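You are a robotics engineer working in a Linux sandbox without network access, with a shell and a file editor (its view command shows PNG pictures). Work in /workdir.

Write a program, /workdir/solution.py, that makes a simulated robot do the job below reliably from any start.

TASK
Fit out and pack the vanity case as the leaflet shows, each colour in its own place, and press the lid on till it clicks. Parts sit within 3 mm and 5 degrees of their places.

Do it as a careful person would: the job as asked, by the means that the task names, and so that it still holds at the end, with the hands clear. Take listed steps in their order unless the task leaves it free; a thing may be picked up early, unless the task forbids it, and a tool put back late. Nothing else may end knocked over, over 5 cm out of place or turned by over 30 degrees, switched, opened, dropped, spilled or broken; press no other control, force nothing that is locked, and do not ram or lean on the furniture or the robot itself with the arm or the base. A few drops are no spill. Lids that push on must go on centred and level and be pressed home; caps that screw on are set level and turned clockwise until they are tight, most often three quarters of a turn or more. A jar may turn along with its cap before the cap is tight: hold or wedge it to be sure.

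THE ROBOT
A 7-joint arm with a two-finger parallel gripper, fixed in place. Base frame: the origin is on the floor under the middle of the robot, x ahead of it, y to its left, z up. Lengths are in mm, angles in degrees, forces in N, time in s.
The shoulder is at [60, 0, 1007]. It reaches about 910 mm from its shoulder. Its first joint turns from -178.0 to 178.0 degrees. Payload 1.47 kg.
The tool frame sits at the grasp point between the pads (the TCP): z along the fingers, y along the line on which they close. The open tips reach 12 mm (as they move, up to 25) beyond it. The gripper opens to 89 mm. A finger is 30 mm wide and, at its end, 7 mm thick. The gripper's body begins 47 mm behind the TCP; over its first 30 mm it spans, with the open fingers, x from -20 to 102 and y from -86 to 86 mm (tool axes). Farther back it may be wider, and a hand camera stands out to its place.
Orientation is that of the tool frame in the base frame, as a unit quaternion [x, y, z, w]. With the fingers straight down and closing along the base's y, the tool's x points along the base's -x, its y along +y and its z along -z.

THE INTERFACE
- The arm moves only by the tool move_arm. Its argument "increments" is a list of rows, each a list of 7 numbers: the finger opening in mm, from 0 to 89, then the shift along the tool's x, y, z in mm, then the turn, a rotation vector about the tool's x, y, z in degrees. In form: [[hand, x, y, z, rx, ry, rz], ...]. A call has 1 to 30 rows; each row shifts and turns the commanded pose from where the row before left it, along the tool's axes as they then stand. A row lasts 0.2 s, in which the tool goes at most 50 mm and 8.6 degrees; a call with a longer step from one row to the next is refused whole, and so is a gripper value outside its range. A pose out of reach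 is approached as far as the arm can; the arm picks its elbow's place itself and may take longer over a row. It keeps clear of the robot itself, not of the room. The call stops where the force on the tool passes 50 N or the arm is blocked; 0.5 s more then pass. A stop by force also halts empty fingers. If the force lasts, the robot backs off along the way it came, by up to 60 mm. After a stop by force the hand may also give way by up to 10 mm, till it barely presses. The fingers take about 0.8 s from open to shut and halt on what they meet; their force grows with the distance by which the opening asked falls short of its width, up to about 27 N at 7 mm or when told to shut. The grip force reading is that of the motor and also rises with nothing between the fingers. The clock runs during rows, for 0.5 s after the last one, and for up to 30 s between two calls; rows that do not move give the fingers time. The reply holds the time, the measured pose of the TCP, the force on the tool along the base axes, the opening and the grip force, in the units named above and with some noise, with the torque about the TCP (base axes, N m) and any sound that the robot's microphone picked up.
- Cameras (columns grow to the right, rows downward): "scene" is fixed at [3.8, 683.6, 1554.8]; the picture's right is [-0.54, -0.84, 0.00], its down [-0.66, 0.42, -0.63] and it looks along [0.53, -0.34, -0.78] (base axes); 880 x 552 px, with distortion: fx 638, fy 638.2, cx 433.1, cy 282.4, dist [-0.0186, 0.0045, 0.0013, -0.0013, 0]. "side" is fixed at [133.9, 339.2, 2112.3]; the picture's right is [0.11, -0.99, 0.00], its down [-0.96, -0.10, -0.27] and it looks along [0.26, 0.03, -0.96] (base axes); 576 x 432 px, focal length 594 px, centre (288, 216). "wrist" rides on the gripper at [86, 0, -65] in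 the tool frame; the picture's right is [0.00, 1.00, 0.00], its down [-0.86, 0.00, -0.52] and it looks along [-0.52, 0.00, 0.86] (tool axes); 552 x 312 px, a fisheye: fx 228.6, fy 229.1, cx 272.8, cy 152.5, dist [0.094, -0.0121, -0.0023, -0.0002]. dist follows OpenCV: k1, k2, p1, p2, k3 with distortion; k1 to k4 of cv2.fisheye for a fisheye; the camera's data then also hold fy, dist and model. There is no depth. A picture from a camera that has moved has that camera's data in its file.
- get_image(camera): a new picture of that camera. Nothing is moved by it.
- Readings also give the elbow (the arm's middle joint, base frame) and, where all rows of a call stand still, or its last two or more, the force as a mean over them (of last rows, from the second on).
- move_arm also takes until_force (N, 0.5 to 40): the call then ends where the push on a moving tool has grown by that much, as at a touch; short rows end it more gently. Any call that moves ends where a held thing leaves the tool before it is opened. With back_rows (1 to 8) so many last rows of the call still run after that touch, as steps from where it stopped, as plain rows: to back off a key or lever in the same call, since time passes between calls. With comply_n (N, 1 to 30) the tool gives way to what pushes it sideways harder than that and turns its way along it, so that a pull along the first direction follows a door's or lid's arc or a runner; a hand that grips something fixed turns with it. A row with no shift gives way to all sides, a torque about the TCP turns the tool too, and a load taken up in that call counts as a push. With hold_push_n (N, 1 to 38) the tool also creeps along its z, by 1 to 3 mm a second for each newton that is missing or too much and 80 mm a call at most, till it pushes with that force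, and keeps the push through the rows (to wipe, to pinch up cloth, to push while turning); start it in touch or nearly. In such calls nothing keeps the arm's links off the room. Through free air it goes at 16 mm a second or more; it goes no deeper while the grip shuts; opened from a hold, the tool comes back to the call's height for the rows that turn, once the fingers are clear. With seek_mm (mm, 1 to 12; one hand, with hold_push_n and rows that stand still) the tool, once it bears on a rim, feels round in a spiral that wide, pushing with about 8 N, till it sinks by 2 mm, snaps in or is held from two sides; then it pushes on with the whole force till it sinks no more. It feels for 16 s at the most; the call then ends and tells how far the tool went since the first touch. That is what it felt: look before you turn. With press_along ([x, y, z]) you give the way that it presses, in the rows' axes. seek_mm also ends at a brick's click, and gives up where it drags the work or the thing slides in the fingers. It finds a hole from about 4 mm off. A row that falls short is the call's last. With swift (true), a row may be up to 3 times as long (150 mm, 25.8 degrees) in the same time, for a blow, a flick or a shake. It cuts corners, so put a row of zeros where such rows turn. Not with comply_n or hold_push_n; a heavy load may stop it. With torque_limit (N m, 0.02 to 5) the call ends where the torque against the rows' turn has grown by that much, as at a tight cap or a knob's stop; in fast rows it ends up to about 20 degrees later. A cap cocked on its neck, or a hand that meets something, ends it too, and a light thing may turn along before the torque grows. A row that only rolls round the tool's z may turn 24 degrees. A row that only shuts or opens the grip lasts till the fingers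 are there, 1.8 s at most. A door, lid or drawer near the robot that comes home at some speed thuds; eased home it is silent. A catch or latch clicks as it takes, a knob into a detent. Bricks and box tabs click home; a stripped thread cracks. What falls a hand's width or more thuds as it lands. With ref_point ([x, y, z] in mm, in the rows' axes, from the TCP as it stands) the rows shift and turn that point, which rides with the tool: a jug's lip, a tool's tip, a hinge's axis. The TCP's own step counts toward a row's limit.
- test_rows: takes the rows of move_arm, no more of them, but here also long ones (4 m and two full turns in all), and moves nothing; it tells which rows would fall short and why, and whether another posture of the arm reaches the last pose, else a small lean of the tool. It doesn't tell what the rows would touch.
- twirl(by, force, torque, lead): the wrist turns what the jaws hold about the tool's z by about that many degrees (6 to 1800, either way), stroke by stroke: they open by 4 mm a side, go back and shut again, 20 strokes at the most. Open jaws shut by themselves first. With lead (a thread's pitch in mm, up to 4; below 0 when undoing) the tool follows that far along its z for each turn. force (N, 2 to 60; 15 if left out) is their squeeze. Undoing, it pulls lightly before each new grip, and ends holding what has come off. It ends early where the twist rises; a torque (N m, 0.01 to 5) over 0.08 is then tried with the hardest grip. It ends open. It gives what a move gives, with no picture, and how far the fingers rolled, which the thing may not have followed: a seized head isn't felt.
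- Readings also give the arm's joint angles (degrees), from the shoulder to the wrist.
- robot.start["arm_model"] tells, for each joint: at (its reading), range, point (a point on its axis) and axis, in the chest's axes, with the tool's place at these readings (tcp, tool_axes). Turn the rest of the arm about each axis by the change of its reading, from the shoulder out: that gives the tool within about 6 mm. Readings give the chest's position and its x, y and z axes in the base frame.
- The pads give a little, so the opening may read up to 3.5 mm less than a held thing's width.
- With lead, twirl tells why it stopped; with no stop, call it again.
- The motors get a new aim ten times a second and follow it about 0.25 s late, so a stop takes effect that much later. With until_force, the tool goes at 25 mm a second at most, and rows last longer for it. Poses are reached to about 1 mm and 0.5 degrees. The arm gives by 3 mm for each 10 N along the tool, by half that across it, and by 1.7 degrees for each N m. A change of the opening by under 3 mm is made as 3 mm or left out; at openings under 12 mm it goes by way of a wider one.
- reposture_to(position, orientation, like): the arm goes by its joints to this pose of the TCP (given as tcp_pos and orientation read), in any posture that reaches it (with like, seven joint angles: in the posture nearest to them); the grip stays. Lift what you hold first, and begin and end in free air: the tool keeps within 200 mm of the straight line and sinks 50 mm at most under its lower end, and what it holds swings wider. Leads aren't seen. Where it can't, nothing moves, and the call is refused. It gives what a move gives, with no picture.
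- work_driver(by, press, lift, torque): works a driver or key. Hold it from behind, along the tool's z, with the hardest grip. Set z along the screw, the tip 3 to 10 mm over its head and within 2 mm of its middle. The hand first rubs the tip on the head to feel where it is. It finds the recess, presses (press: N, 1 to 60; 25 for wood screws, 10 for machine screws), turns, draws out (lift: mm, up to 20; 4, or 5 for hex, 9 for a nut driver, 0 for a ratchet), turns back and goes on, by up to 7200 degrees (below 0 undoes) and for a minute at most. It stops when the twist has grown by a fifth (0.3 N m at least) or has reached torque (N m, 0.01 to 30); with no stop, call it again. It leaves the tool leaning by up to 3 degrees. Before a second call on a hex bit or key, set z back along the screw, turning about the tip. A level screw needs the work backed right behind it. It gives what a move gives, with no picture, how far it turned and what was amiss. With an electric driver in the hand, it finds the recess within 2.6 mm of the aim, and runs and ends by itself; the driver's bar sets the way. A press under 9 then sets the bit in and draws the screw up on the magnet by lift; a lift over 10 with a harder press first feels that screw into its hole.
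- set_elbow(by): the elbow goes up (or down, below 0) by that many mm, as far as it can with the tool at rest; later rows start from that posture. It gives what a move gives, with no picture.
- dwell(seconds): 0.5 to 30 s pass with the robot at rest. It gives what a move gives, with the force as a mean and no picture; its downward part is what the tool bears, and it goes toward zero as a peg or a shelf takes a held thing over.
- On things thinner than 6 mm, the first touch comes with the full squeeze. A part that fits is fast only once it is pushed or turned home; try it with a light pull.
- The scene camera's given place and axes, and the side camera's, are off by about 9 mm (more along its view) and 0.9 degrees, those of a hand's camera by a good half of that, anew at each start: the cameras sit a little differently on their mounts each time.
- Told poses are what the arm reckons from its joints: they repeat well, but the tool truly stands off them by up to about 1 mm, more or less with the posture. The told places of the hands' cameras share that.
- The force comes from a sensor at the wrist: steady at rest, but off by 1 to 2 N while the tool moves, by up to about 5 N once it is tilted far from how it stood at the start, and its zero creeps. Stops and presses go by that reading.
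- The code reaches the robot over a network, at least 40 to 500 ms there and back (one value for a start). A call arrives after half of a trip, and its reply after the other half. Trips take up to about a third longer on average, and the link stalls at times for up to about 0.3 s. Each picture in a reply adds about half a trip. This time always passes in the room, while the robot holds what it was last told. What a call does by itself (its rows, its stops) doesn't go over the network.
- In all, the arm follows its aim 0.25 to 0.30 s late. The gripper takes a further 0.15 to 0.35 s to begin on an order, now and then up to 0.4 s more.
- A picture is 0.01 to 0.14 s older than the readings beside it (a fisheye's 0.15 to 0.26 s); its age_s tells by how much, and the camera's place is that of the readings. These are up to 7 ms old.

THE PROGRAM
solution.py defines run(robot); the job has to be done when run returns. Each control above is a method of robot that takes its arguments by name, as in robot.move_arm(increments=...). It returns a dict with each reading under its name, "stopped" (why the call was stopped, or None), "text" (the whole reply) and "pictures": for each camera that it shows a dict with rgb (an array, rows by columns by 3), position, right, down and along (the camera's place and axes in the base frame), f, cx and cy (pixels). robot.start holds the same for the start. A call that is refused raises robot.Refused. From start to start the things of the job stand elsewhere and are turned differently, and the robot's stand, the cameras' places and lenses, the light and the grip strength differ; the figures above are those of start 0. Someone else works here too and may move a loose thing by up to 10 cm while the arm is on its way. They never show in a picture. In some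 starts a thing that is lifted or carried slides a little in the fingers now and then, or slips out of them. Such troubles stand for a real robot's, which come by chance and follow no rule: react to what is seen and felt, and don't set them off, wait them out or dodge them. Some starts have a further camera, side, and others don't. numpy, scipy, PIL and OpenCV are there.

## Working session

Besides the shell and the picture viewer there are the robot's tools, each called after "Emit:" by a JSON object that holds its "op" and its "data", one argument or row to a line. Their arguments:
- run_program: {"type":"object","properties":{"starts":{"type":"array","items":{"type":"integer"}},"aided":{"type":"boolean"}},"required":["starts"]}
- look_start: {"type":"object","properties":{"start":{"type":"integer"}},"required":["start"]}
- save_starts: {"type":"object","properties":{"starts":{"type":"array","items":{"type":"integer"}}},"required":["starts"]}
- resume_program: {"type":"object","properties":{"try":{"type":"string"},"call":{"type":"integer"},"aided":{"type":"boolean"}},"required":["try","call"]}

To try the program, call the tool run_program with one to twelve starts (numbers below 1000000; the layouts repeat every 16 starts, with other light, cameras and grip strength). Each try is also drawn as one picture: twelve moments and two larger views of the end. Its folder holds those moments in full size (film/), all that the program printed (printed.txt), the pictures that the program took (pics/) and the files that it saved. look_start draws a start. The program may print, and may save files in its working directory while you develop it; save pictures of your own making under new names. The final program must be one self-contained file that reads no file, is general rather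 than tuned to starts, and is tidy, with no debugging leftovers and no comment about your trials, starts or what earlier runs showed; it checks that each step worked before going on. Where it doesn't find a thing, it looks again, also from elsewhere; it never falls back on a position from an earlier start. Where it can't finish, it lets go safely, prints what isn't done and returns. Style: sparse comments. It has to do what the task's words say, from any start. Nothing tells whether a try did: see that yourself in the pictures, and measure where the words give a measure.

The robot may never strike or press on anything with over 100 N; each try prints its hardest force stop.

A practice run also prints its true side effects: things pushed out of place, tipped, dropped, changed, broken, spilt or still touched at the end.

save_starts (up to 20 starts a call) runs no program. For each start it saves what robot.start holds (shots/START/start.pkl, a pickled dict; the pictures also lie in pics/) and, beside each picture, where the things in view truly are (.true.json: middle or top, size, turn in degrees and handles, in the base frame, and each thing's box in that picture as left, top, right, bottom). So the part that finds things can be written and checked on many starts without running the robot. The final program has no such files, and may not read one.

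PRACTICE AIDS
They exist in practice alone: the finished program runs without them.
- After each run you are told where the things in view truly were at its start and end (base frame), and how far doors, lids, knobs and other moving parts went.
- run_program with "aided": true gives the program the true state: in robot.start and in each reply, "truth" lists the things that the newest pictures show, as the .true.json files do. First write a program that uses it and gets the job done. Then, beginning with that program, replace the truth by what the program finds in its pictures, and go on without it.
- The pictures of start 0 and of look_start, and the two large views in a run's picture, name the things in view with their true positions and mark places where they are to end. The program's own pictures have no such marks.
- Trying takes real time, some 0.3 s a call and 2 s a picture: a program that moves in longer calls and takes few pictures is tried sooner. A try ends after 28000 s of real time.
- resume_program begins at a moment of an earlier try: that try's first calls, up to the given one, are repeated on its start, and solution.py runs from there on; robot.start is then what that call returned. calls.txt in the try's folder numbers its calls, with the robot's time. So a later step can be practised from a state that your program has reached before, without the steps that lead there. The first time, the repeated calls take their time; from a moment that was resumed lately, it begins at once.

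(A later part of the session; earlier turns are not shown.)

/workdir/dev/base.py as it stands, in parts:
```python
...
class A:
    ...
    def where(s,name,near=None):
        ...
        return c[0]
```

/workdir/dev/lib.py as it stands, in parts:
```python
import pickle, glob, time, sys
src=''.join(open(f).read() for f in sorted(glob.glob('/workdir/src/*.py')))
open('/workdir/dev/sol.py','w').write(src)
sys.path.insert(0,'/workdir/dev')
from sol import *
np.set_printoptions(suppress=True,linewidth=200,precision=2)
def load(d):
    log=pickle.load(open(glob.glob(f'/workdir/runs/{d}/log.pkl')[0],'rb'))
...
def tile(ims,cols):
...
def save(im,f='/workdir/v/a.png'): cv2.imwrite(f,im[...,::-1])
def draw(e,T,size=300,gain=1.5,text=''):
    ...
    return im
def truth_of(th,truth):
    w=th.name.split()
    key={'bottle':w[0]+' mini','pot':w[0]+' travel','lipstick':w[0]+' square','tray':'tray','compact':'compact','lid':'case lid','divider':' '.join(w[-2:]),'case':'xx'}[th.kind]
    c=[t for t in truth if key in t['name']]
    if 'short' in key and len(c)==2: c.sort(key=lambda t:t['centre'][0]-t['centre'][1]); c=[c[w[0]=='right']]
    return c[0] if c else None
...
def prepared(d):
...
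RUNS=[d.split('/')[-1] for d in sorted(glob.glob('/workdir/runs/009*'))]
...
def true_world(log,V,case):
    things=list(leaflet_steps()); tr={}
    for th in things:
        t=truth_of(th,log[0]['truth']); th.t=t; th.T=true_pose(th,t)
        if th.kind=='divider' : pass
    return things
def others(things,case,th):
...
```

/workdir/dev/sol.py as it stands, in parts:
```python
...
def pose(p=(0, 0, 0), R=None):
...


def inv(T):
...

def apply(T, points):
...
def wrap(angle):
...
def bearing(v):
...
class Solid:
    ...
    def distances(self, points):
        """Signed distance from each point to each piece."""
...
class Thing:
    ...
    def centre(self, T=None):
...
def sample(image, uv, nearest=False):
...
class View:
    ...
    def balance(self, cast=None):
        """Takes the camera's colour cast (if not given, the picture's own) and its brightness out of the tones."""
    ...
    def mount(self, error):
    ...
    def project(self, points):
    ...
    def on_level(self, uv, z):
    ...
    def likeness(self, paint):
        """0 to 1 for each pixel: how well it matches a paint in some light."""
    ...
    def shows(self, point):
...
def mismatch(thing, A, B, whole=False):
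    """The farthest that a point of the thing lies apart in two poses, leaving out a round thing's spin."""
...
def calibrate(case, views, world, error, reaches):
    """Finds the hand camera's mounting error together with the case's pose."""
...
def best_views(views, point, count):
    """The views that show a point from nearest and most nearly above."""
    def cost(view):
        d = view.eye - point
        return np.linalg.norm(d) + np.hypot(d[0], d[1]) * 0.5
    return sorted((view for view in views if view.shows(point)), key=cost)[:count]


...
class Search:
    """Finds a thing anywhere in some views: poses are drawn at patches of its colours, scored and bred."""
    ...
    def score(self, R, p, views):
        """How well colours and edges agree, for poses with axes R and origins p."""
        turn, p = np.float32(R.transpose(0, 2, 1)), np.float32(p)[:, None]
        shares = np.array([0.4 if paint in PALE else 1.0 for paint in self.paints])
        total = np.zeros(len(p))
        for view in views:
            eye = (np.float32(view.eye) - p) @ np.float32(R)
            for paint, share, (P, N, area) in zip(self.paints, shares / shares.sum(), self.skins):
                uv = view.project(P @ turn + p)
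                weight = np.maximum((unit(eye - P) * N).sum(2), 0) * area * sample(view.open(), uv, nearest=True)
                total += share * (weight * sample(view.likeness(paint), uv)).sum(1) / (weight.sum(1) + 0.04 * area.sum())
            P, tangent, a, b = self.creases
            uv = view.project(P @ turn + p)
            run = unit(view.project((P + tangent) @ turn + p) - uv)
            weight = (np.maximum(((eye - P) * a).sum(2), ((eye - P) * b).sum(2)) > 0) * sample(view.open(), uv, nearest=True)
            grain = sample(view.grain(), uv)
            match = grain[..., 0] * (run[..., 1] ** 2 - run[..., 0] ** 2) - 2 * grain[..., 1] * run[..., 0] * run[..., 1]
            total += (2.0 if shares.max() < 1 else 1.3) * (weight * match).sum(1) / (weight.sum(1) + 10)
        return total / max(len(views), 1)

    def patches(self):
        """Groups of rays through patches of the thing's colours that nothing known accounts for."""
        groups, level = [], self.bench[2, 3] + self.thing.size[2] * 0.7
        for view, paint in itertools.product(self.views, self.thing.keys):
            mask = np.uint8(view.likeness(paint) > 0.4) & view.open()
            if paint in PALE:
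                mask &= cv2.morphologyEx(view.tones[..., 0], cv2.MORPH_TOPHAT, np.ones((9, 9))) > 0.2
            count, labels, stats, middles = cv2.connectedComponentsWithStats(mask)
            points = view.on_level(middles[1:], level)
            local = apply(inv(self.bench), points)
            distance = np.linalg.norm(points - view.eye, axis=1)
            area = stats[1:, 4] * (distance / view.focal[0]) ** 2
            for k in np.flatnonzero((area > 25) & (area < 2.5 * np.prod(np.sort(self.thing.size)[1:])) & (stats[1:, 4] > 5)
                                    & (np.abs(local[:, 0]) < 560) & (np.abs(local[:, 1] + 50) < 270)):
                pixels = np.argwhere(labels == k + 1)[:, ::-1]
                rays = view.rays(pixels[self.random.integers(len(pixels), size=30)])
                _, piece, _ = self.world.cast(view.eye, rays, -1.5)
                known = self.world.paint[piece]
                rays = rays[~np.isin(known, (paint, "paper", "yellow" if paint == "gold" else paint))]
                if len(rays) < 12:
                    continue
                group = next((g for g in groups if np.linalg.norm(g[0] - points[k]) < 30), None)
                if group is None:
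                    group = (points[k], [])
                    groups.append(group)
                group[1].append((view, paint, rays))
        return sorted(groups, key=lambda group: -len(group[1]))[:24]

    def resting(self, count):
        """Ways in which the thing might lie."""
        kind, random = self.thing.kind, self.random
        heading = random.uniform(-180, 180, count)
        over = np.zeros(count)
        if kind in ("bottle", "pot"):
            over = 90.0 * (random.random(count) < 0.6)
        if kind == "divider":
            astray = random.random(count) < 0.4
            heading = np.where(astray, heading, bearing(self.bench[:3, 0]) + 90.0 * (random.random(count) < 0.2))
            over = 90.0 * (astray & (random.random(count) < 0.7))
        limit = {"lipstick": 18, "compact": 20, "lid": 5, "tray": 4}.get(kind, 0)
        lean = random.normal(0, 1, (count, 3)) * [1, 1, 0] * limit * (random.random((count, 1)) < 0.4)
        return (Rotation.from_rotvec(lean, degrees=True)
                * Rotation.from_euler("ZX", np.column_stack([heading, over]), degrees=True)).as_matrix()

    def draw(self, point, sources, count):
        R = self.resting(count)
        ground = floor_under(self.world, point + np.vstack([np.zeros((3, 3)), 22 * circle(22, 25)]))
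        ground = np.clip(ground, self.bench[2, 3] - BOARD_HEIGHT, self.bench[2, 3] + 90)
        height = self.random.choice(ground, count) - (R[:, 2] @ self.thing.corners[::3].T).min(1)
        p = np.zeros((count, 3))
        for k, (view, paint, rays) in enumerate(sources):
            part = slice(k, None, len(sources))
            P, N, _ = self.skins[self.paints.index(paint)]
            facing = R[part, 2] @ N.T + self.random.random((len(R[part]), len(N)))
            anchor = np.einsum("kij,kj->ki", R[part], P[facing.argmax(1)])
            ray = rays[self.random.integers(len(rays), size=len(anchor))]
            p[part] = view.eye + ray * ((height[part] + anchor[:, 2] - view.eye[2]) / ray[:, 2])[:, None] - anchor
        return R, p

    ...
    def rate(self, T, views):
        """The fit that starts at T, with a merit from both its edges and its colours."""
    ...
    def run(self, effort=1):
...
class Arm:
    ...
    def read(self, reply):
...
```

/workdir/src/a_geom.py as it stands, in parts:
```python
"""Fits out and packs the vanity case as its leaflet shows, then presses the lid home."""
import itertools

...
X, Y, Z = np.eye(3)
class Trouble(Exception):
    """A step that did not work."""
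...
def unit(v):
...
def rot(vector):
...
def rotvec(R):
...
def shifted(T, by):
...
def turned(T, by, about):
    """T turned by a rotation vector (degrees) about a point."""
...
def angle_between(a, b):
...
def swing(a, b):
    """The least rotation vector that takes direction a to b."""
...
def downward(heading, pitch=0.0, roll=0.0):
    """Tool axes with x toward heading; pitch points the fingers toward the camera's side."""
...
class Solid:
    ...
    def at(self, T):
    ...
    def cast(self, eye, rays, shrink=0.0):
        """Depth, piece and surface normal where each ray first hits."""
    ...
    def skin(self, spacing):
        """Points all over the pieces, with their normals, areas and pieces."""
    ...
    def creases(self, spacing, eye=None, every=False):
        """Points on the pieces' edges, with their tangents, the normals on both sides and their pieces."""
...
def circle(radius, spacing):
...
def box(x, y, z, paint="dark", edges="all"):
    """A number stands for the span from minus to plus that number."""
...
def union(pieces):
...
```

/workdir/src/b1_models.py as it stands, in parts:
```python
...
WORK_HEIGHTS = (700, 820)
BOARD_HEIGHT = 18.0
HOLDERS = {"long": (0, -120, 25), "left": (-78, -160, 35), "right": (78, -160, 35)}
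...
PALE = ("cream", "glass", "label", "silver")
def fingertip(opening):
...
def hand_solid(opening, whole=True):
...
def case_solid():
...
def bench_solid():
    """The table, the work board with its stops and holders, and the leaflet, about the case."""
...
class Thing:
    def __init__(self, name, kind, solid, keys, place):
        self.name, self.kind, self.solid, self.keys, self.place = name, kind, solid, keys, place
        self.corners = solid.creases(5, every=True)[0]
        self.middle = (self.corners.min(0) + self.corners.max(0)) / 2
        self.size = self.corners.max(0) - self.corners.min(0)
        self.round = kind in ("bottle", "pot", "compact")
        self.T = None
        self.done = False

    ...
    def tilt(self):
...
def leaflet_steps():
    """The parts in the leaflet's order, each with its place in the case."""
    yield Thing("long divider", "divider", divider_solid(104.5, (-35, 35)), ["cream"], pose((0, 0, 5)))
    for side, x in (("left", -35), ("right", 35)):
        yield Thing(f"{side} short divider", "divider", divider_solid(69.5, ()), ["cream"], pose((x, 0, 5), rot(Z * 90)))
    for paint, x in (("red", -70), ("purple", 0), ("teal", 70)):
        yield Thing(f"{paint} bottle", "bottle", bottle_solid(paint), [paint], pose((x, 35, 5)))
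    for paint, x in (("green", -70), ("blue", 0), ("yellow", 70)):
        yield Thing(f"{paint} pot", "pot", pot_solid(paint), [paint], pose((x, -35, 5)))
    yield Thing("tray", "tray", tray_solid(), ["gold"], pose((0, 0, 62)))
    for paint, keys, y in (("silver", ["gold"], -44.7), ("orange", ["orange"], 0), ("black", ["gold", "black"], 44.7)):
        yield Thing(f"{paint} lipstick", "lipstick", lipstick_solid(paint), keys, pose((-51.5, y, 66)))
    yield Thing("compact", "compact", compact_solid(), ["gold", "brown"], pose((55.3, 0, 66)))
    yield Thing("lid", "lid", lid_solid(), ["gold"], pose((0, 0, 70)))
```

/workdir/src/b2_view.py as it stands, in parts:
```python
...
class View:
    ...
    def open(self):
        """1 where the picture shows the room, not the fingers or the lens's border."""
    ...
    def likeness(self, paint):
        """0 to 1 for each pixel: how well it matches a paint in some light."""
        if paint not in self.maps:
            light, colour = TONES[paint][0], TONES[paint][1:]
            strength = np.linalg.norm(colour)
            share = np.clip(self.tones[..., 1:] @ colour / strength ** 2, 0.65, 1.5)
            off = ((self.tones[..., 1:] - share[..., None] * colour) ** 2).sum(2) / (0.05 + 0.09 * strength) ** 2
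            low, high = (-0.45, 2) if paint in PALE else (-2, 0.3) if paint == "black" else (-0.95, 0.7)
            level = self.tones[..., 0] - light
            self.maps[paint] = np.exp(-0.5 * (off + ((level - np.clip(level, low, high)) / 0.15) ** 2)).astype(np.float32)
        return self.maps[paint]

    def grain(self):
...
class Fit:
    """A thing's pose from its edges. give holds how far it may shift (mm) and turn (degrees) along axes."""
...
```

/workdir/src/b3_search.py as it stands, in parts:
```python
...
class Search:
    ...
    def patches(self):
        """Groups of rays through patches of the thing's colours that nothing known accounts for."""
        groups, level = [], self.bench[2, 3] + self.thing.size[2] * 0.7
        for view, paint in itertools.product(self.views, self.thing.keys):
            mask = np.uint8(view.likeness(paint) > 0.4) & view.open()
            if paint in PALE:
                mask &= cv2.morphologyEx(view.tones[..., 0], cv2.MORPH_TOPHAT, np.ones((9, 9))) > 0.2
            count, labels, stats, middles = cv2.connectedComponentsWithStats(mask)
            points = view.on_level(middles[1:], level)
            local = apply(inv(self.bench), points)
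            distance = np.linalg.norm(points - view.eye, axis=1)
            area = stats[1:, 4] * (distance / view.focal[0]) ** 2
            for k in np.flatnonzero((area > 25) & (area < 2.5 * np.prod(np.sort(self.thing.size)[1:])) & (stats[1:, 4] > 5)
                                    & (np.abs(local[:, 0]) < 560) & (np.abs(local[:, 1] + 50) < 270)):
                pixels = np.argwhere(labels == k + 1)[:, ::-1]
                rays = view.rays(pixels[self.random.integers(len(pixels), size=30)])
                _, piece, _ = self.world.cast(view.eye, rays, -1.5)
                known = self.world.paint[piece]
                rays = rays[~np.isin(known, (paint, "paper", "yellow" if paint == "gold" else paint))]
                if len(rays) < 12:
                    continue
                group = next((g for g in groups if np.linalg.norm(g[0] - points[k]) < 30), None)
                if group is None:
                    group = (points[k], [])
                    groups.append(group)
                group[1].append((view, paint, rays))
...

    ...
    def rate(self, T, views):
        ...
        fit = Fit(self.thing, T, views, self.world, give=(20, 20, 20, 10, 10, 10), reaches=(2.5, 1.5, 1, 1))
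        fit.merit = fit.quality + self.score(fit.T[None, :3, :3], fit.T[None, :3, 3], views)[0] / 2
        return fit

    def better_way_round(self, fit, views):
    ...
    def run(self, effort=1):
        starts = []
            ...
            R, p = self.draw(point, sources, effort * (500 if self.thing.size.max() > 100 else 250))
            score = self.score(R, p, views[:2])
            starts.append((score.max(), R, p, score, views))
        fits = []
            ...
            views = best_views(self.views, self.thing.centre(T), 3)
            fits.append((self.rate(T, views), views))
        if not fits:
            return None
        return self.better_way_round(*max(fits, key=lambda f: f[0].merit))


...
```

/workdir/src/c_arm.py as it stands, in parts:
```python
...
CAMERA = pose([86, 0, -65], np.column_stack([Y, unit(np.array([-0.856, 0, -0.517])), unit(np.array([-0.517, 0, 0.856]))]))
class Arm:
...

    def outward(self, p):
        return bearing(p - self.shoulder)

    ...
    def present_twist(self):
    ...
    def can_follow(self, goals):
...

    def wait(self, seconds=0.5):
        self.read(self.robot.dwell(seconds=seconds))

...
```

```bash
cd /workdir && export OMP_NUM_THREADS=1 && cat > dev/t11.py <<'E'
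from lib import *
d=RUNS[int(sys.argv[1])]; name=sys.argv[2]
log,V,case=prepared(d); V=V[:10]; cast=np.median([v.cast for v in V],0)
for v in V: v.balance(cast)
things=true_world(log,V,case); th=[t for t in things if t.name==name][0]
W=others(things,case,th); S=Search(th,V,W,case.T)
print('true',apply(inv(case.T),th.centre()))
for p,src in S.patches(): print(apply(inv(case.T),p),len(src))
views=best_views(V,th.centre(),3); f=S.rate(th.T,views); print(f.quality,f.merit)
for k in range(3):
    S.random=np.random.default_rng(k); g=S.run(); print(g.merit,apply(inv(case.T),th.centre(g.T)))
save(tile([draw(e,f.T,300,1.0) for e in f.edges],3))
E
python3 dev/t11.py 4 "silver lipstick"
```

```text
true [ 234.87 -197.53    9.61]
[ 102.27 -154.62   13.02] 4
[217.94 -95.94  13.02] 2
[ 542.19 -118.08   13.02] 2
[ 169.37 -243.19   13.02] 2
[-482.72 -242.88   13.02] 1
[-437.59 -257.7    13.02] 1
[120.73  20.52  13.02] 1
[ 467.84 -115.6    13.02] 1
[ -17.26 -114.2    13.02] 1
[  0.08 -60.3   13.02] 1
[ 468.18 -198.14   13.02] 1
[ -81.04 -153.6    13.02] 1
0.5656772543009613 0.7834275513398483
0.48873337673864825 [ 168.01 -235.32    6.12]
0.5609777116113653 [220.71 -94.17  10.01]
0.34121841500854144 [  98.03 -156.74    6.64]
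```

View /workdir/v/a.png

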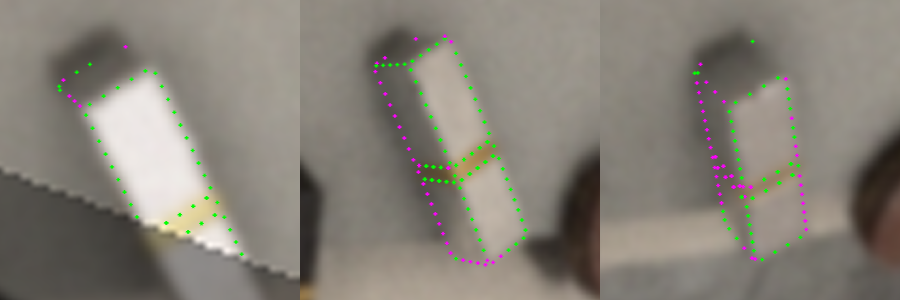

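```bash
cd /workdir && export OMP_NUM_THREADS=1 && python3 - <<'E'
p='src/b2_view.py'; s=open(p).read()
s=s.replace('''            self.maps[paint] = np.exp(-0.5 * (off + ((level - np.clip(level, low, high)) / 0.15) ** 2)).astype(np.float32)
        return self.maps[paint]
''','''            like = np.exp(-0.5 * (off + ((level - np.clip(level, low, high)) / 0.15) ** 2))
            if paint == "gold":
                bump = self.standing_out(2, 9)
                like = np.maximum(like, np.clip((bump - 0.08) / 0.2, 0, 0.8) * (self.standing_out(1, 9) < 0.6 * bump) * (level > -0.8))
            self.maps[paint] = np.float32(like)
        return self.maps[paint]

    def standing_out(self, channel, width):
        """How far a tone rises above its surroundings in patches under that many pixels wide."""
        return cv2.morphologyEx(cv2.GaussianBlur(self.tones[..., channel], (0, 0), 0.7), cv2.MORPH_TOPHAT, np.ones((width, width)))
''')
open(p,'w').write(s)
p='src/b3_search.py'; s=open(p).read()
s=s.replace('''                mask &= cv2.morphologyEx(view.tones[..., 0], cv2.MORPH_TOPHAT, np.ones((9, 9))) > 0.2
''','''                mask &= view.standing_out(0, 45) > 0.2
''')
s=s.replace('''(paint, "paper", "yellow" if paint == "gold" else paint))]''','''(paint, "paper", "wood", *(PALE if paint in PALE else ("yellow",) * (paint == "gold"))))]''')
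s=s.replace('''            fits.append((self.rate(T, views), views))
        if not fits:
            return None
        return self.better_way_round(*max(fits, key=lambda f: f[0].merit))
''','''            fits.append(self.better_way_round(self.rate(T, views), views))
        return sorted(fits, key=lambda fit: -fit.merit)
''')
open(p,'w').write(s)
p='src/b1_models.py'; s=open(p).read()
s=s.replace('''("silver", ["gold"], -44.7)''','''("silver", ["gold", "silver"], -44.7)''')
open(p,'w').write(s)
E
cat > dev/t6.py <<'E'
from lib import *
for d in [RUNS[int(k)] for k in sys.argv[1].split(',')]:
    log,V,case=prepared(d); A=V; V=V[:10]; cast=np.median([v.cast for v in V],0)
    for v in A: v.balance(cast)
    things=list(leaflet_steps()); ims=[]; t0=time.time(); out=[]
    for th in things[:3]:
        x,y,_=HOLDERS[th.name.split()[0]]; W=others(things,case,th); T=case.T@pose((x,y,0)); vs=best_views(V,T[:3,3],4)
        f=Fit(th,T,vs,W,give=(5,5,1,1,1,2)); th.T=f.T; out.append(f'{f.quality:.2f}{(inv(T)@f.T)[:3,3].round(1)}')
    for kind in ('pot','bottle','lid','tray','compact','lipstick'):
        for th in [t for t in things if t.kind==kind][::(-1 if kind=='lipstick' else 1)]:
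            t=time.time(); S=Search(th,V,others(things,case,th),case.T); F=S.run(); tr=truth_of(th,log[0]['truth'])
            if not F: print('  ',th.name,'NONE'); continue
            f=F[0]; th.T=f.T; err=th.centre()-tr['centre']; yaw=wrap(bearing(f.T[:3,0])-tr['yaw'])
            bad=np.linalg.norm(err)>4.5 or (th.kind in('tray','lipstick') and abs(yaw)>6)
            second=max([g.merit for g in F if np.linalg.norm(th.centre(g.T)-th.centre())>10]+[0])
            out.append(f'{th.name[:3]} {f.merit:.2f}/{second:.2f}'+(' BAD'*bool(bad)))
            if 'silver' in th.name: out.append('close %.2f'%S.rate(f.T,[v for v in A if 'silver' in v.tag]).merit)
    print(d,' '.join(out),'t',round(time.time()-t0,1))
E
(python3 dev/t6.py 0,1,2,3 > /tmp/a.txt &) ; python3 dev/t6.py 4,5,6,7; sleep 8; cat /tmp/a.txt
```

```text
009_start21 0.51[0.1 0.3 0.1] 0.72[-0.1  0.1  0.3] 0.75[ 0.  -0.1  0.3] gre 1.08/0.00 blu 1.20/0.00 yel 1.31/0.58 red 1.25/0.40 pur 1.34/0.39 tea 1.28/0.00 lid 1.18/0.00 tra 1.18/0.17 com 1.31/0.41 bla 0.95/0.69 ora 1.36/0.28 sil 0.69/0.64 BAD close 0.30 t 13.4
009_start22 0.62[0.2 0.1 0. ] 0.88[-0.2 -0.1  0. ] 0.91[0.  0.  0.2] gre 1.10/0.37 blu 1.37/0.65 yel 1.27/0.56 red 1.36/0.42 pur 1.37/0.42 tea 1.40/0.00 lid 1.18/0.00 tra 1.40/0.21 com 1.62/0.41 bla 1.05/0.82 ora 1.45/0.44 sil 0.99/0.76 close 1.08 t 16.0
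009_start23 0.62[0.6 0.4 0.1] 0.88[ 0.1 -0.2  0.4] 0.91[0.1 0.1 0.7] gre 1.20/0.48 blu 1.52/0.00 yel 1.40/0.49 red 1.33/0.36 pur 1.38/0.50 tea 1.45/0.00 lid 1.32/0.00 tra 1.50/0.20 com 1.66/0.52 bla 1.09/0.88 ora 1.11/0.31 sil 1.41/0.92 close 1.36 t 12.2
009_start24 0.60[0.5 0.5 0.1] 0.86[-0.  -0.1  0.7] 0.85[-0.2 -0.2 -0.1] gre 1.16/0.31 blu 1.51/0.00 yel 1.32/0.60 red 1.46/0.38 pur 1.34/0.00 tea 1.33/0.41 lid 1.17/0.40 tra 1.35/0.19 com 1.55/0.50 bla 1.29/0.93 ora 1.36/0.42 sil 1.34/0.81 close 1.47 t 11.6
009_start16 0.53[0.3 0.6 0.3] 0.75[-0.1 -0.1  0.5] 0.75[0.1 0.  0.6] gre 1.03/0.00 blu 1.16/0.32 yel 1.10/0.43 red 1.46/0.35 pur 1.26/0.32 tea 1.36/0.00 lid 1.24/0.00 tra 1.23/0.20 com 1.51/0.51 bla 1.14/0.74 ora 1.14/0.36 sil 1.09/0.72 close 1.20 t 16.5
009_start17 0.51[ 0.4 -0.1  0.6] 0.77[0.4 0.  0.8] 0.73[-0.2  0.   0.6] gre 1.02/0.00 blu 1.11/0.00 yel 1.29/0.53 red 1.35/0.34 pur 1.27/0.46 tea 1.31/0.00 lid 1.22/0.00 tra 1.19/0.43 com 1.30/0.48 bla 1.24/0.71 ora 1.30/0.44 sil 1.06/0.74 close 1.30 t 12.7
009_start19 0.60[0.5 0.2 0.2] 0.86[-0.1 -0.1  0.3] 0.88[-0.  -0.1  0.5] gre 1.11/0.40 blu 1.48/0.00 yel 1.35/0.52 red 1.34/0.39 pur 1.46/0.00 tea 1.30/0.00 lid 1.27/0.83 tra 1.41/0.39 com 1.29/0.44 bla 1.29/0.96 ora 1.38/0.35 sil 1.24/0.93 close 1.26 t 12.0
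009_start20 0.61[0.  0.2 0. ] 0.91[-0.  -0.   0.5] 0.89[-0.1 -0.1  0. ] gre 1.22/0.42 blu 1.54/0.00 yel 1.41/0.52 red 1.43/0.29 pur 1.37/0.43 tea 1.44/0.00 lid 1.34/0.00 tra 1.42/0.37 com 1.41/0.39 bla 1.24/0.94 ora 1.34/0.29 sil 1.45/0.96 close 1.43 t 12.0
```

```bash
cd /workdir && export OMP_NUM_THREADS=1 && cat > dev/t11.py <<'E'
from lib import *
ims=[]
for k in (4,6,2,3):
  for name in ('silver lipstick','black lipstick'):
    d=RUNS[k]
    log,V,case=prepared(d); V=V[:10]; cast=np.median([v.cast for v in V],0)
    for v in V: v.balance(cast)
    things=true_world(log,V,case); th=[t for t in things if t.name==name][0]
    if name[0]=='b':
        for t in things:
            if t.kind=='lipstick' and t is not th: t.T=None
    W=others(things,case,th); S=Search(th,V,W,case.T)
    for f in S.run():
        gap=W.distances(apply(f.T,th.corners)).min()
        ims.append(draw(f.edges[0],f.T,250,1.2,f'{name[:3]} {f.merit:.2f} q{f.quality:.2f} gap {gap:.1f}'))
save(tile(ims,6))
E
python3 dev/t11.py
```

```text
(no output)
```

View /workdir/v/a.png

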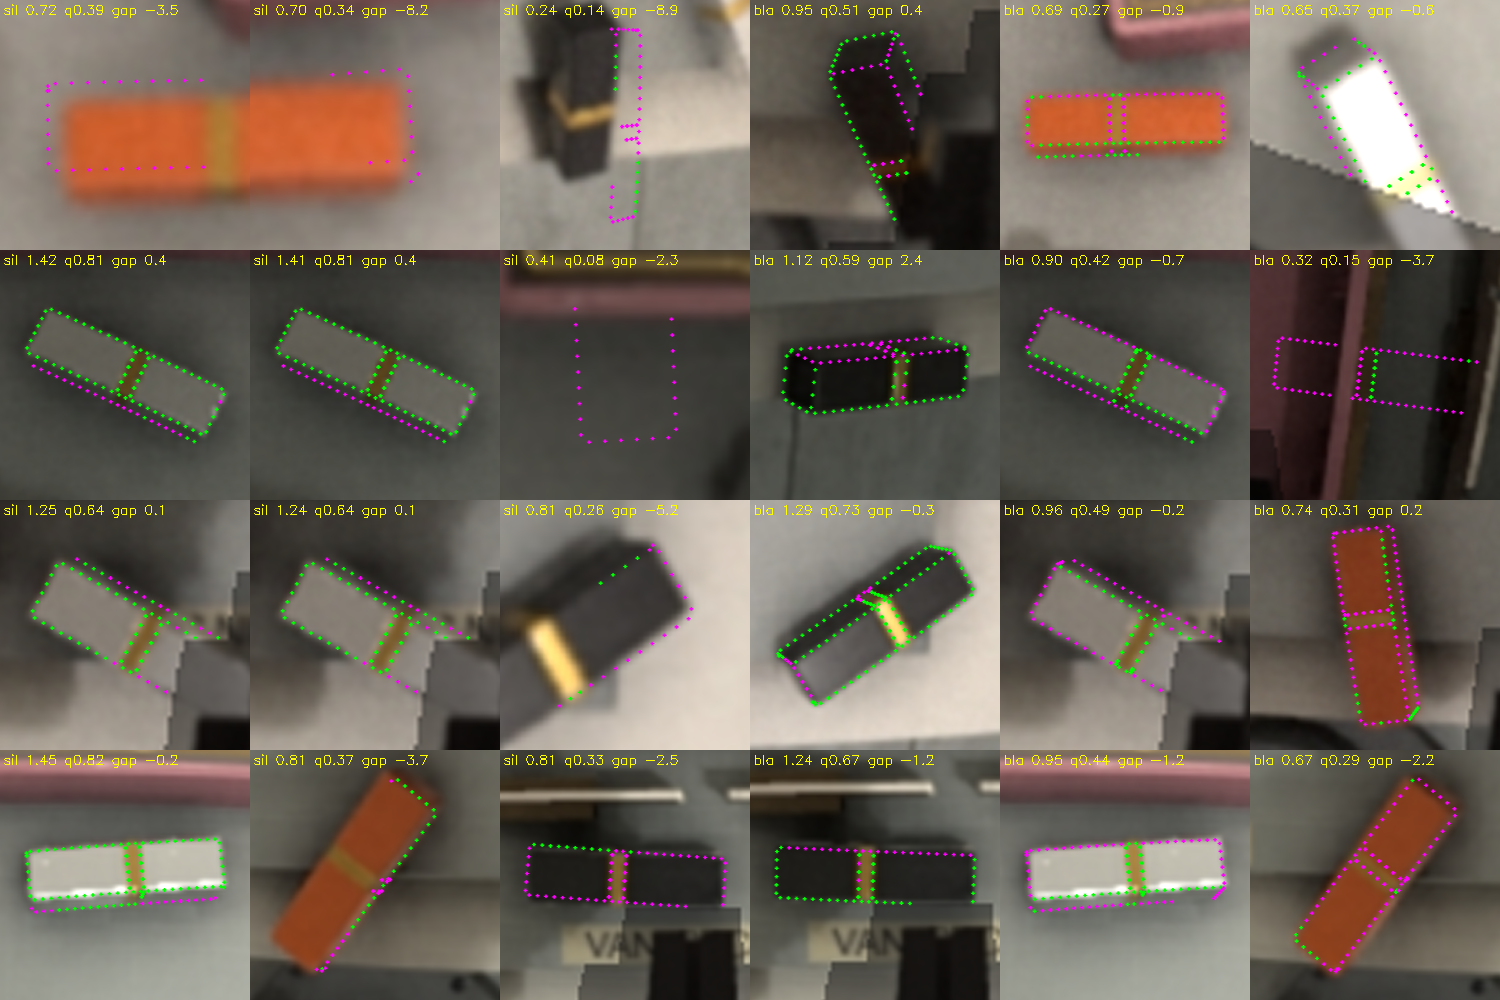

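```bash
cd /workdir && export OMP_NUM_THREADS=1 && python3 - <<'E'
p='src/b3_search.py'; s=open(p).read()
s=s.replace('''        fit.merit = fit.quality + self.score(fit.T[None, :3, :3], fit.T[None, :3, 3], views)[0] / 2
''','''        gap = self.world.distances(apply(fit.T, np.vstack([self.thing.corners[::2], self.thing.middle]))).min()
        fit.merit = fit.quality + self.score(fit.T[None, :3, :3], fit.T[None, :3, 3], views)[0] / 2 - 0.08 * max(abs(gap) - 2.5, 0)
''')
s=s.replace('''            score = self.score(R, p, views[:2])
''','''            free = self.world.distances(p + R @ self.thing.middle).min(1) > self.thing.size.min() / 2 - 6
            score = self.score(R, p, views[:2]) * (free | (self.thing.size.max() > 100))
''')
open(p,'w').write(s)
p='src/b2_view.py'; s=open(p).read()
s=s.replace('''(-0.45, 2) if paint in PALE''','''(-0.75 if paint == "silver" else -0.45, 2) if paint in PALE''')
open(p,'w').write(s)
p='src/b3_search.py'; s=open(p).read()
s=s.replace('''                mask &= view.standing_out(0, 45) > 0.2
''','''                mask &= (view.standing_out(0, 45) > 0.25) & (view.tones[..., 0] > -0.1)
''')
open(p,'w').write(s)
E
sed -i "s/for th in \[t for t in things if t.kind==kind\]\[::(-1 if kind=='lipstick' else 1)\]/for th in sorted([t for t in things if t.kind==kind],key=lambda t:('orange' not in t.name)+('silver' in t.name))/" dev/t6.py
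(python3 dev/t6.py 0,1,2,3 > /tmp/a.txt &) ; python3 dev/t6.py 4,5,6,7 | cut -c1-12,85-; sleep 8; cut -c1-12,85- /tmp/a.txt
```

```text
009_start21 0 blu 1.20/0.00 yel 1.31/0.51 red 1.25/0.30 pur 1.34/0.04 tea 1.28/0.00 lid 1.18/0.00 tra 1.18/0.00 com 1.28/0.39 ora 1.36/0.00 bla 0.95/0.65 sil 0.93/0.58 close 1.31 t 16.9
009_start22 lu 1.37/0.51 yel 1.29/0.26 red 1.36/0.41 pur 1.37/0.42 tea 1.40/0.00 lid 1.18/0.00 tra 1.40/0.00 com 1.62/0.40 ora 1.45/0.38 bla 1.07/0.39 sil 1.00/0.06 close 1.08 t 17.6
009_start23 lu 1.52/0.00 yel 1.40/0.49 red 1.34/0.08 pur 1.38/0.05 tea 1.45/0.00 lid 1.32/0.00 tra 1.50/0.00 com 1.66/0.50 ora 1.11/0.23 bla 1.09/0.88 sil 1.42/0.79 close 1.36 t 14.9
009_start24 0 blu 1.51/0.00 yel 1.33/0.60 red 1.46/0.34 pur 1.34/0.00 tea 1.33/0.00 lid 1.17/0.32 tra 1.35/0.00 com 1.53/0.32 ora 1.36/0.20 bla 1.32/0.94 sil 1.34/0.31 close 1.47 t 12.8
009_start16 lu 1.17/0.32 yel 1.07/0.38 red 1.46/0.23 pur 1.27/0.00 tea 1.36/0.00 lid 1.24/0.00 tra 1.23/0.15 com 1.51/0.40 ora 1.14/0.25 bla 1.14/0.72 sil 1.09/0.43 close 1.17 t 14.8
009_start17 0 blu 1.11/0.00 yel 1.29/0.15 red 1.35/0.50 pur 1.27/0.00 tea 1.31/0.00 lid 1.22/0.00 tra 1.19/0.00 com 1.29/0.32 ora 1.30/0.21 bla 1.24/0.14 sil 1.04/0.69 close 1.31 t 14.4
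009_start19 3 blu 1.48/0.00 yel 1.34/0.52 red 1.34/0.30 pur 1.46/0.00 tea 1.30/0.00 lid 1.27/0.83 tra 1.41/0.00 com 1.27/0.55 ora 1.38/0.31 bla 1.30/0.95 sil 1.25/0.75 close 1.26 t 15.4
009_start20 6 blu 1.54/0.00 yel 1.41/0.44 red 1.43/0.00 pur 1.37/0.06 tea 1.44/0.00 lid 1.34/0.00 tra 1.42/0.31 com 1.41/0.44 ora 1.34/0.26 bla 1.25/0.94 sil 1.46/0.71 close 1.43 t 14.0
```

```bash
cd /workdir && export OMP_NUM_THREADS=1 && cat > src/b3_search.py <<'E'


class Appearance:
    """Points on a thing's paints and edges, for scoring many poses at once."""

    def __init__(self, thing):
        solid, random = thing.solid, np.random.default_rng(0)
        P, N, area, piece = solid.skin(np.clip(thing.size.max() / 25, 3, 6))
        bare = solid.distances(P + 0.4 * N).min(1) > 0.1
        self.skins = {}
        for paint in sorted(set(solid.paint)):
            which = random.permutation(np.flatnonzero(bare & (solid.paint[piece] == paint)))[:70]
            self.skins[paint] = np.float32(P[which]), np.float32(N[which]), np.float32(area[which])
        P, tangent, a, b, _ = solid.creases(4)
        which = random.permutation(np.flatnonzero(solid.distances(P + 0.5 * (a + b)).min(1) > 0.2))[:130]
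        self.creases = [np.float32(column[which]) for column in (P, tangent, a, b)]

    def scores(self, R, p, views):
        """How well colours and edges agree, for poses with axes R and origins p."""
        turn, p = np.float32(R.transpose(0, 2, 1)), np.float32(p)[:, None]
        shares = np.array([0.4 if paint in PALE else 1.0 for paint in self.skins])
        total = np.zeros(len(p))
        for view in views:
            eye = (np.float32(view.eye) - p) @ np.float32(R)
            for share, (paint, (P, N, area)) in zip(shares / shares.sum(), self.skins.items()):
                uv = view.project(P @ turn + p)
                weight = np.maximum((unit(eye - P) * N).sum(2), 0) * area * sample(view.open(), uv, nearest=True)
                total += share * (weight * sample(view.likeness(paint), uv)).sum(1) / (weight.sum(1) + 0.04 * area.sum())
            P, tangent, a, b = self.creases
            uv = view.project(P @ turn + p)
            run = unit(view.project((P + tangent) @ turn + p) - uv)
            weight = (np.maximum(((eye - P) * a).sum(2), ((eye - P) * b).sum(2)) > 0) * sample(view.open(), uv, nearest=True)
            grain = sample(view.grain(), uv)
            match = grain[..., 0] * (run[..., 1] ** 2 - run[..., 0] ** 2) - 2 * grain[..., 1] * run[..., 0] * run[..., 1]
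            total += (2.0 if shares.max() < 1 else 1.3) * (weight * match).sum(1) / (weight.sum(1) + 10)
        return total / max(len(views), 1)

    def score(self, T, views):
        return self.scores(T[None, :3, :3], T[None, :3, 3], views)[0]


appearance = functools.cache(Appearance)


def best_views(views, point, count):
    """The views that show a point from nearest and most nearly above."""
    def cost(view):
        d = view.eye - point
        return np.linalg.norm(d) + np.hypot(d[0], d[1]) * 0.5
    return sorted((view for view in views if view.shows(point)), key=cost)[:count]


def breed(thing, R, p, views, random, rounds=(1, 0.7, 0.5, 0.3), count=120):
    """The best pose after scattering new ones about the best so far, less widely in each round."""
    turn = np.degrees(7 / thing.size.max()) * (Z if thing.kind == "case" else 1)
    score = appearance(thing).scores(R, p, views)
    for scale in rounds:
        elite = np.argsort(-score)[:12]
        parent = random.choice(elite, count)
        spin = Rotation.from_rotvec(random.normal(0, scale, (count, 3)) * turn, degrees=True).as_matrix() @ R[parent]
        moved = p[parent] + (R[parent] - spin) @ thing.middle + random.normal(0, 2.5 * scale, (count, 3))
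        R, p = np.concatenate([R[elite], spin]), np.concatenate([p[elite], moved])
        score = np.concatenate([score[elite], appearance(thing).scores(spin, moved, views)])
    return pose(p[score.argmax()], R[score.argmax()])


def guess_case(case, views):
    """Rough poses for the case at the large pink patches of some views, each with its score, the likeliest first."""
    random, guesses, count = np.random.default_rng(0), [], 1500
    for view in views:
        mask = cv2.morphologyEx(np.uint8(view.likeness("pink") > 0.3) & view.open(), cv2.MORPH_OPEN, np.ones((7, 7)))
        _, labels, stats, _ = cv2.connectedComponentsWithStats(mask)
        for k in np.argsort(-stats[1:, 4])[:3] + 1:
            if stats[k, 4] < 500:
                continue
            pixels = np.argwhere(labels == k)[:, ::-1]
            rays = view.rays(pixels[random.integers(len(pixels), size=(count, 3))].mean(1))
            level = random.uniform(*WORK_HEIGHTS, count)
            p = view.eye + rays * ((level + 40 - view.eye[2]) / np.minimum(rays[:, 2], -0.1))[:, None] - 40 * Z
            R = Rotation.from_euler("Z", random.uniform(0, 180, (count, 1)), degrees=True).as_matrix()
            seeing = [v for v in views if v is view or v.shows(np.median(p, axis=0))]
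            T = breed(case, R, p, seeing, random, (4, 4, 3, 2, 2, 1, 1, 0.5), 200)
            filled = sample(mask, view.project(apply(T, box(95, 60, (69, 70)).skin(15)[0])), nearest=True).mean()
            guesses.append((filled * appearance(case).score(T, seeing), T))
    return sorted(guesses, key=lambda guess: -guess[0])


class Search:
    """Finds a thing anywhere in some views: poses are drawn at patches of its colours, bred and fitted."""

    def __init__(self, thing, views, world, bench):
        self.thing, self.views, self.world, self.bench = thing, views, world, bench
        self.random = np.random.default_rng(len(views))

    def patches(self):
        """Groups of rays through patches of the thing's colours that nothing known accounts for."""
        groups, level = [], self.bench[2, 3] + self.thing.size[2] * 0.7
        for view, paint in itertools.product(self.views, self.thing.keys):
            mask = np.uint8(view.likeness(paint) > 0.4) & view.open()
            if paint in PALE:
                mask &= (view.standing_out(0, 45) > 0.25) & (view.tones[..., 0] > -0.1)
            alike = (paint, "paper", "wood", *(PALE if paint in PALE else ("yellow",) if paint == "gold" else ()))
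            _, labels, stats, middles = cv2.connectedComponentsWithStats(mask)
            points = view.on_level(middles[1:], level)
            local = apply(inv(self.bench), points)
            area = stats[1:, 4] * (np.linalg.norm(points - view.eye, axis=1) / view.focal[0]) ** 2
            for k in np.flatnonzero((area > 25) & (area < 2.5 * np.prod(np.sort(self.thing.size)[1:])) & (stats[1:, 4] > 5)
                                    & (np.abs(local[:, 0]) < 560) & (np.abs(local[:, 1] + 50) < 270)):
                pixels = np.argwhere(labels == k + 1)[:, ::-1]
                rays = view.rays(pixels[self.random.integers(len(pixels), size=30)])
                rays = rays[~np.isin(self.world.paint[self.world.cast(view.eye, rays, -1.5)[1]], alike)]
                if len(rays) < 12:
                    continue
                group = next((g for g in groups if np.linalg.norm(g[0] - points[k]) < 30), None)
                if group is None:
                    group = (points[k], [])
                    groups.append(group)
                group[1].append((view, paint, rays))
        return sorted(groups, key=lambda group: -len(group[1]))[:24]

    def resting(self, count):
        """Ways in which the thing might lie."""
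        kind, random = self.thing.kind, self.random
        heading = random.uniform(-180, 180, count)
        over = np.zeros(count)
        if kind in ("bottle", "pot"):
            over = 90.0 * (random.random(count) < 0.6)
        if kind == "divider":
            astray = random.random(count) < 0.4
            heading = np.where(astray, heading, bearing(self.bench[:3, 0]) + 90.0 * (random.random(count) < 0.2))
            over = 90.0 * (astray & (random.random(count) < 0.7))
        limit = {"lipstick": 18, "compact": 20, "lid": 5, "tray": 4}.get(kind, 0)
        lean = random.normal(0, 1, (count, 3)) * [1, 1, 0] * limit * (random.random((count, 1)) < 0.4)
        return (Rotation.from_rotvec(lean, degrees=True)
                * Rotation.from_euler("ZX", np.column_stack([heading, over]), degrees=True)).as_matrix()

    def draw(self, point, sources, count):
        R = self.resting(count)
        above = point + 300 * Z + np.vstack([np.zeros((3, 3)), 22 * circle(22, 25)])
        ground = [p[2] - self.world.cast(p, -Z[None])[0][0] for p in above]
        ground = np.clip(ground, self.bench[2, 3] - BOARD_HEIGHT, self.bench[2, 3] + 90)
        height = self.random.choice(ground, count) - (R[:, 2] @ self.thing.corners[::3].T).min(1)
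        p = np.zeros((count, 3))
        for k, (view, paint, rays) in enumerate(sources):
            part = slice(k, None, len(sources))
            P, N, _ = appearance(self.thing).skins[paint]
            facing = R[part, 2] @ N.T + self.random.random((len(R[part]), len(N)))
            anchor = np.einsum("kij,kj->ki", R[part], P[facing.argmax(1)])
            ray = rays[self.random.integers(len(rays), size=len(anchor))]
            p[part] = view.eye + ray * ((height[part] + anchor[:, 2] - view.eye[2]) / ray[:, 2])[:, None] - anchor
        return R, p

    def rate(self, T, views, give=(20, 20, 20, 10, 10, 10)):
        """The fit that starts at T, with a merit from its edges, its colours and how it rests."""
        thing = self.thing
        fit = Fit(thing, T, views, self.world, give, reaches=(2.5, 1.5, 1, 1))
        gap = self.world.distances(apply(fit.T, np.vstack([thing.corners[::2], thing.middle]))).min()
        fit.merit = fit.quality + appearance(thing).score(fit.T, views) / 2 - 0.08 * max(abs(gap) - 2.5, 0)
        return fit

    def better_way_round(self, fit, views):
        thing = self.thing
        if thing.kind not in ("lipstick", "tray", "pot"):
            return fit
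        axis = fit.T[:3, 2] if thing.kind == "tray" else np.cross(fit.T[:3, 2 if thing.round else 0], [0.01, 0, 1])
        other = self.rate(turned(fit.T, 180 * unit(axis), thing.centre(fit.T)), views)
        return max(fit, other, key=lambda f: f.merit)

    def run(self, effort=1):
        """The likeliest fits, the best first."""
        thing, starts, fits = self.thing, [], []
        large = thing.size.max() > 100
        for point, sources in self.patches():
            views = best_views(self.views, point, 3)
            R, p = self.draw(point, sources, effort * (500 if large else 250))
            free = self.world.distances(p + R @ thing.middle).min(1) > thing.size.min() / 2 - 6
            score = appearance(thing).scores(R, p, views[:2]) * (free | large)
            elite = np.argsort(-score)[:40]
            starts.append((score.max(), R[elite], p[elite], views))
        for _, R, p, views in sorted(starts, key=lambda s: -s[0])[:3 * effort]:
            T = breed(thing, R, p, views, self.random)
            views = best_views(self.views, thing.centre(T), 3)
            fits.append(self.better_way_round(self.rate(T, views), views))
        return sorted(fits, key=lambda fit: -fit.merit)
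E
sed -i 's/^import itertools$/import functools\nimport itertools/' src/a_geom.py
python3 - <<'E'
p='/workdir/src/c_arm.py'; s=open(p).read()
s=s.replace('''    def outward(self, p):
''','''    def within_reach(self, T, about=None, slack=8.0):
        """T, leant about a point just as far as the arm needs to reach it."""
        about = T[:3, 3] if about is None else about
        axis = unit(np.cross(about - self.shoulder, Z))
        for _ in range(100):
            if self.slack(T) >= slack:
                break
            T = turned(T, 0.5 * axis, about)
        return T

    def outward(self, p):
''')
s=s.replace('''    def wait(self, seconds=0.5):
''','''    def go(self, *goals, **options):
        stopped = self.move(*goals, **options)
        if stopped:
            raise Trouble(f"the arm stopped: {stopped}")

    def settle(self, T, **options):
        """Goes to T and takes out what is left of the miss."""
        self.go(T, **options)
        for _ in range(2):
            miss = inv(T) @ self.T
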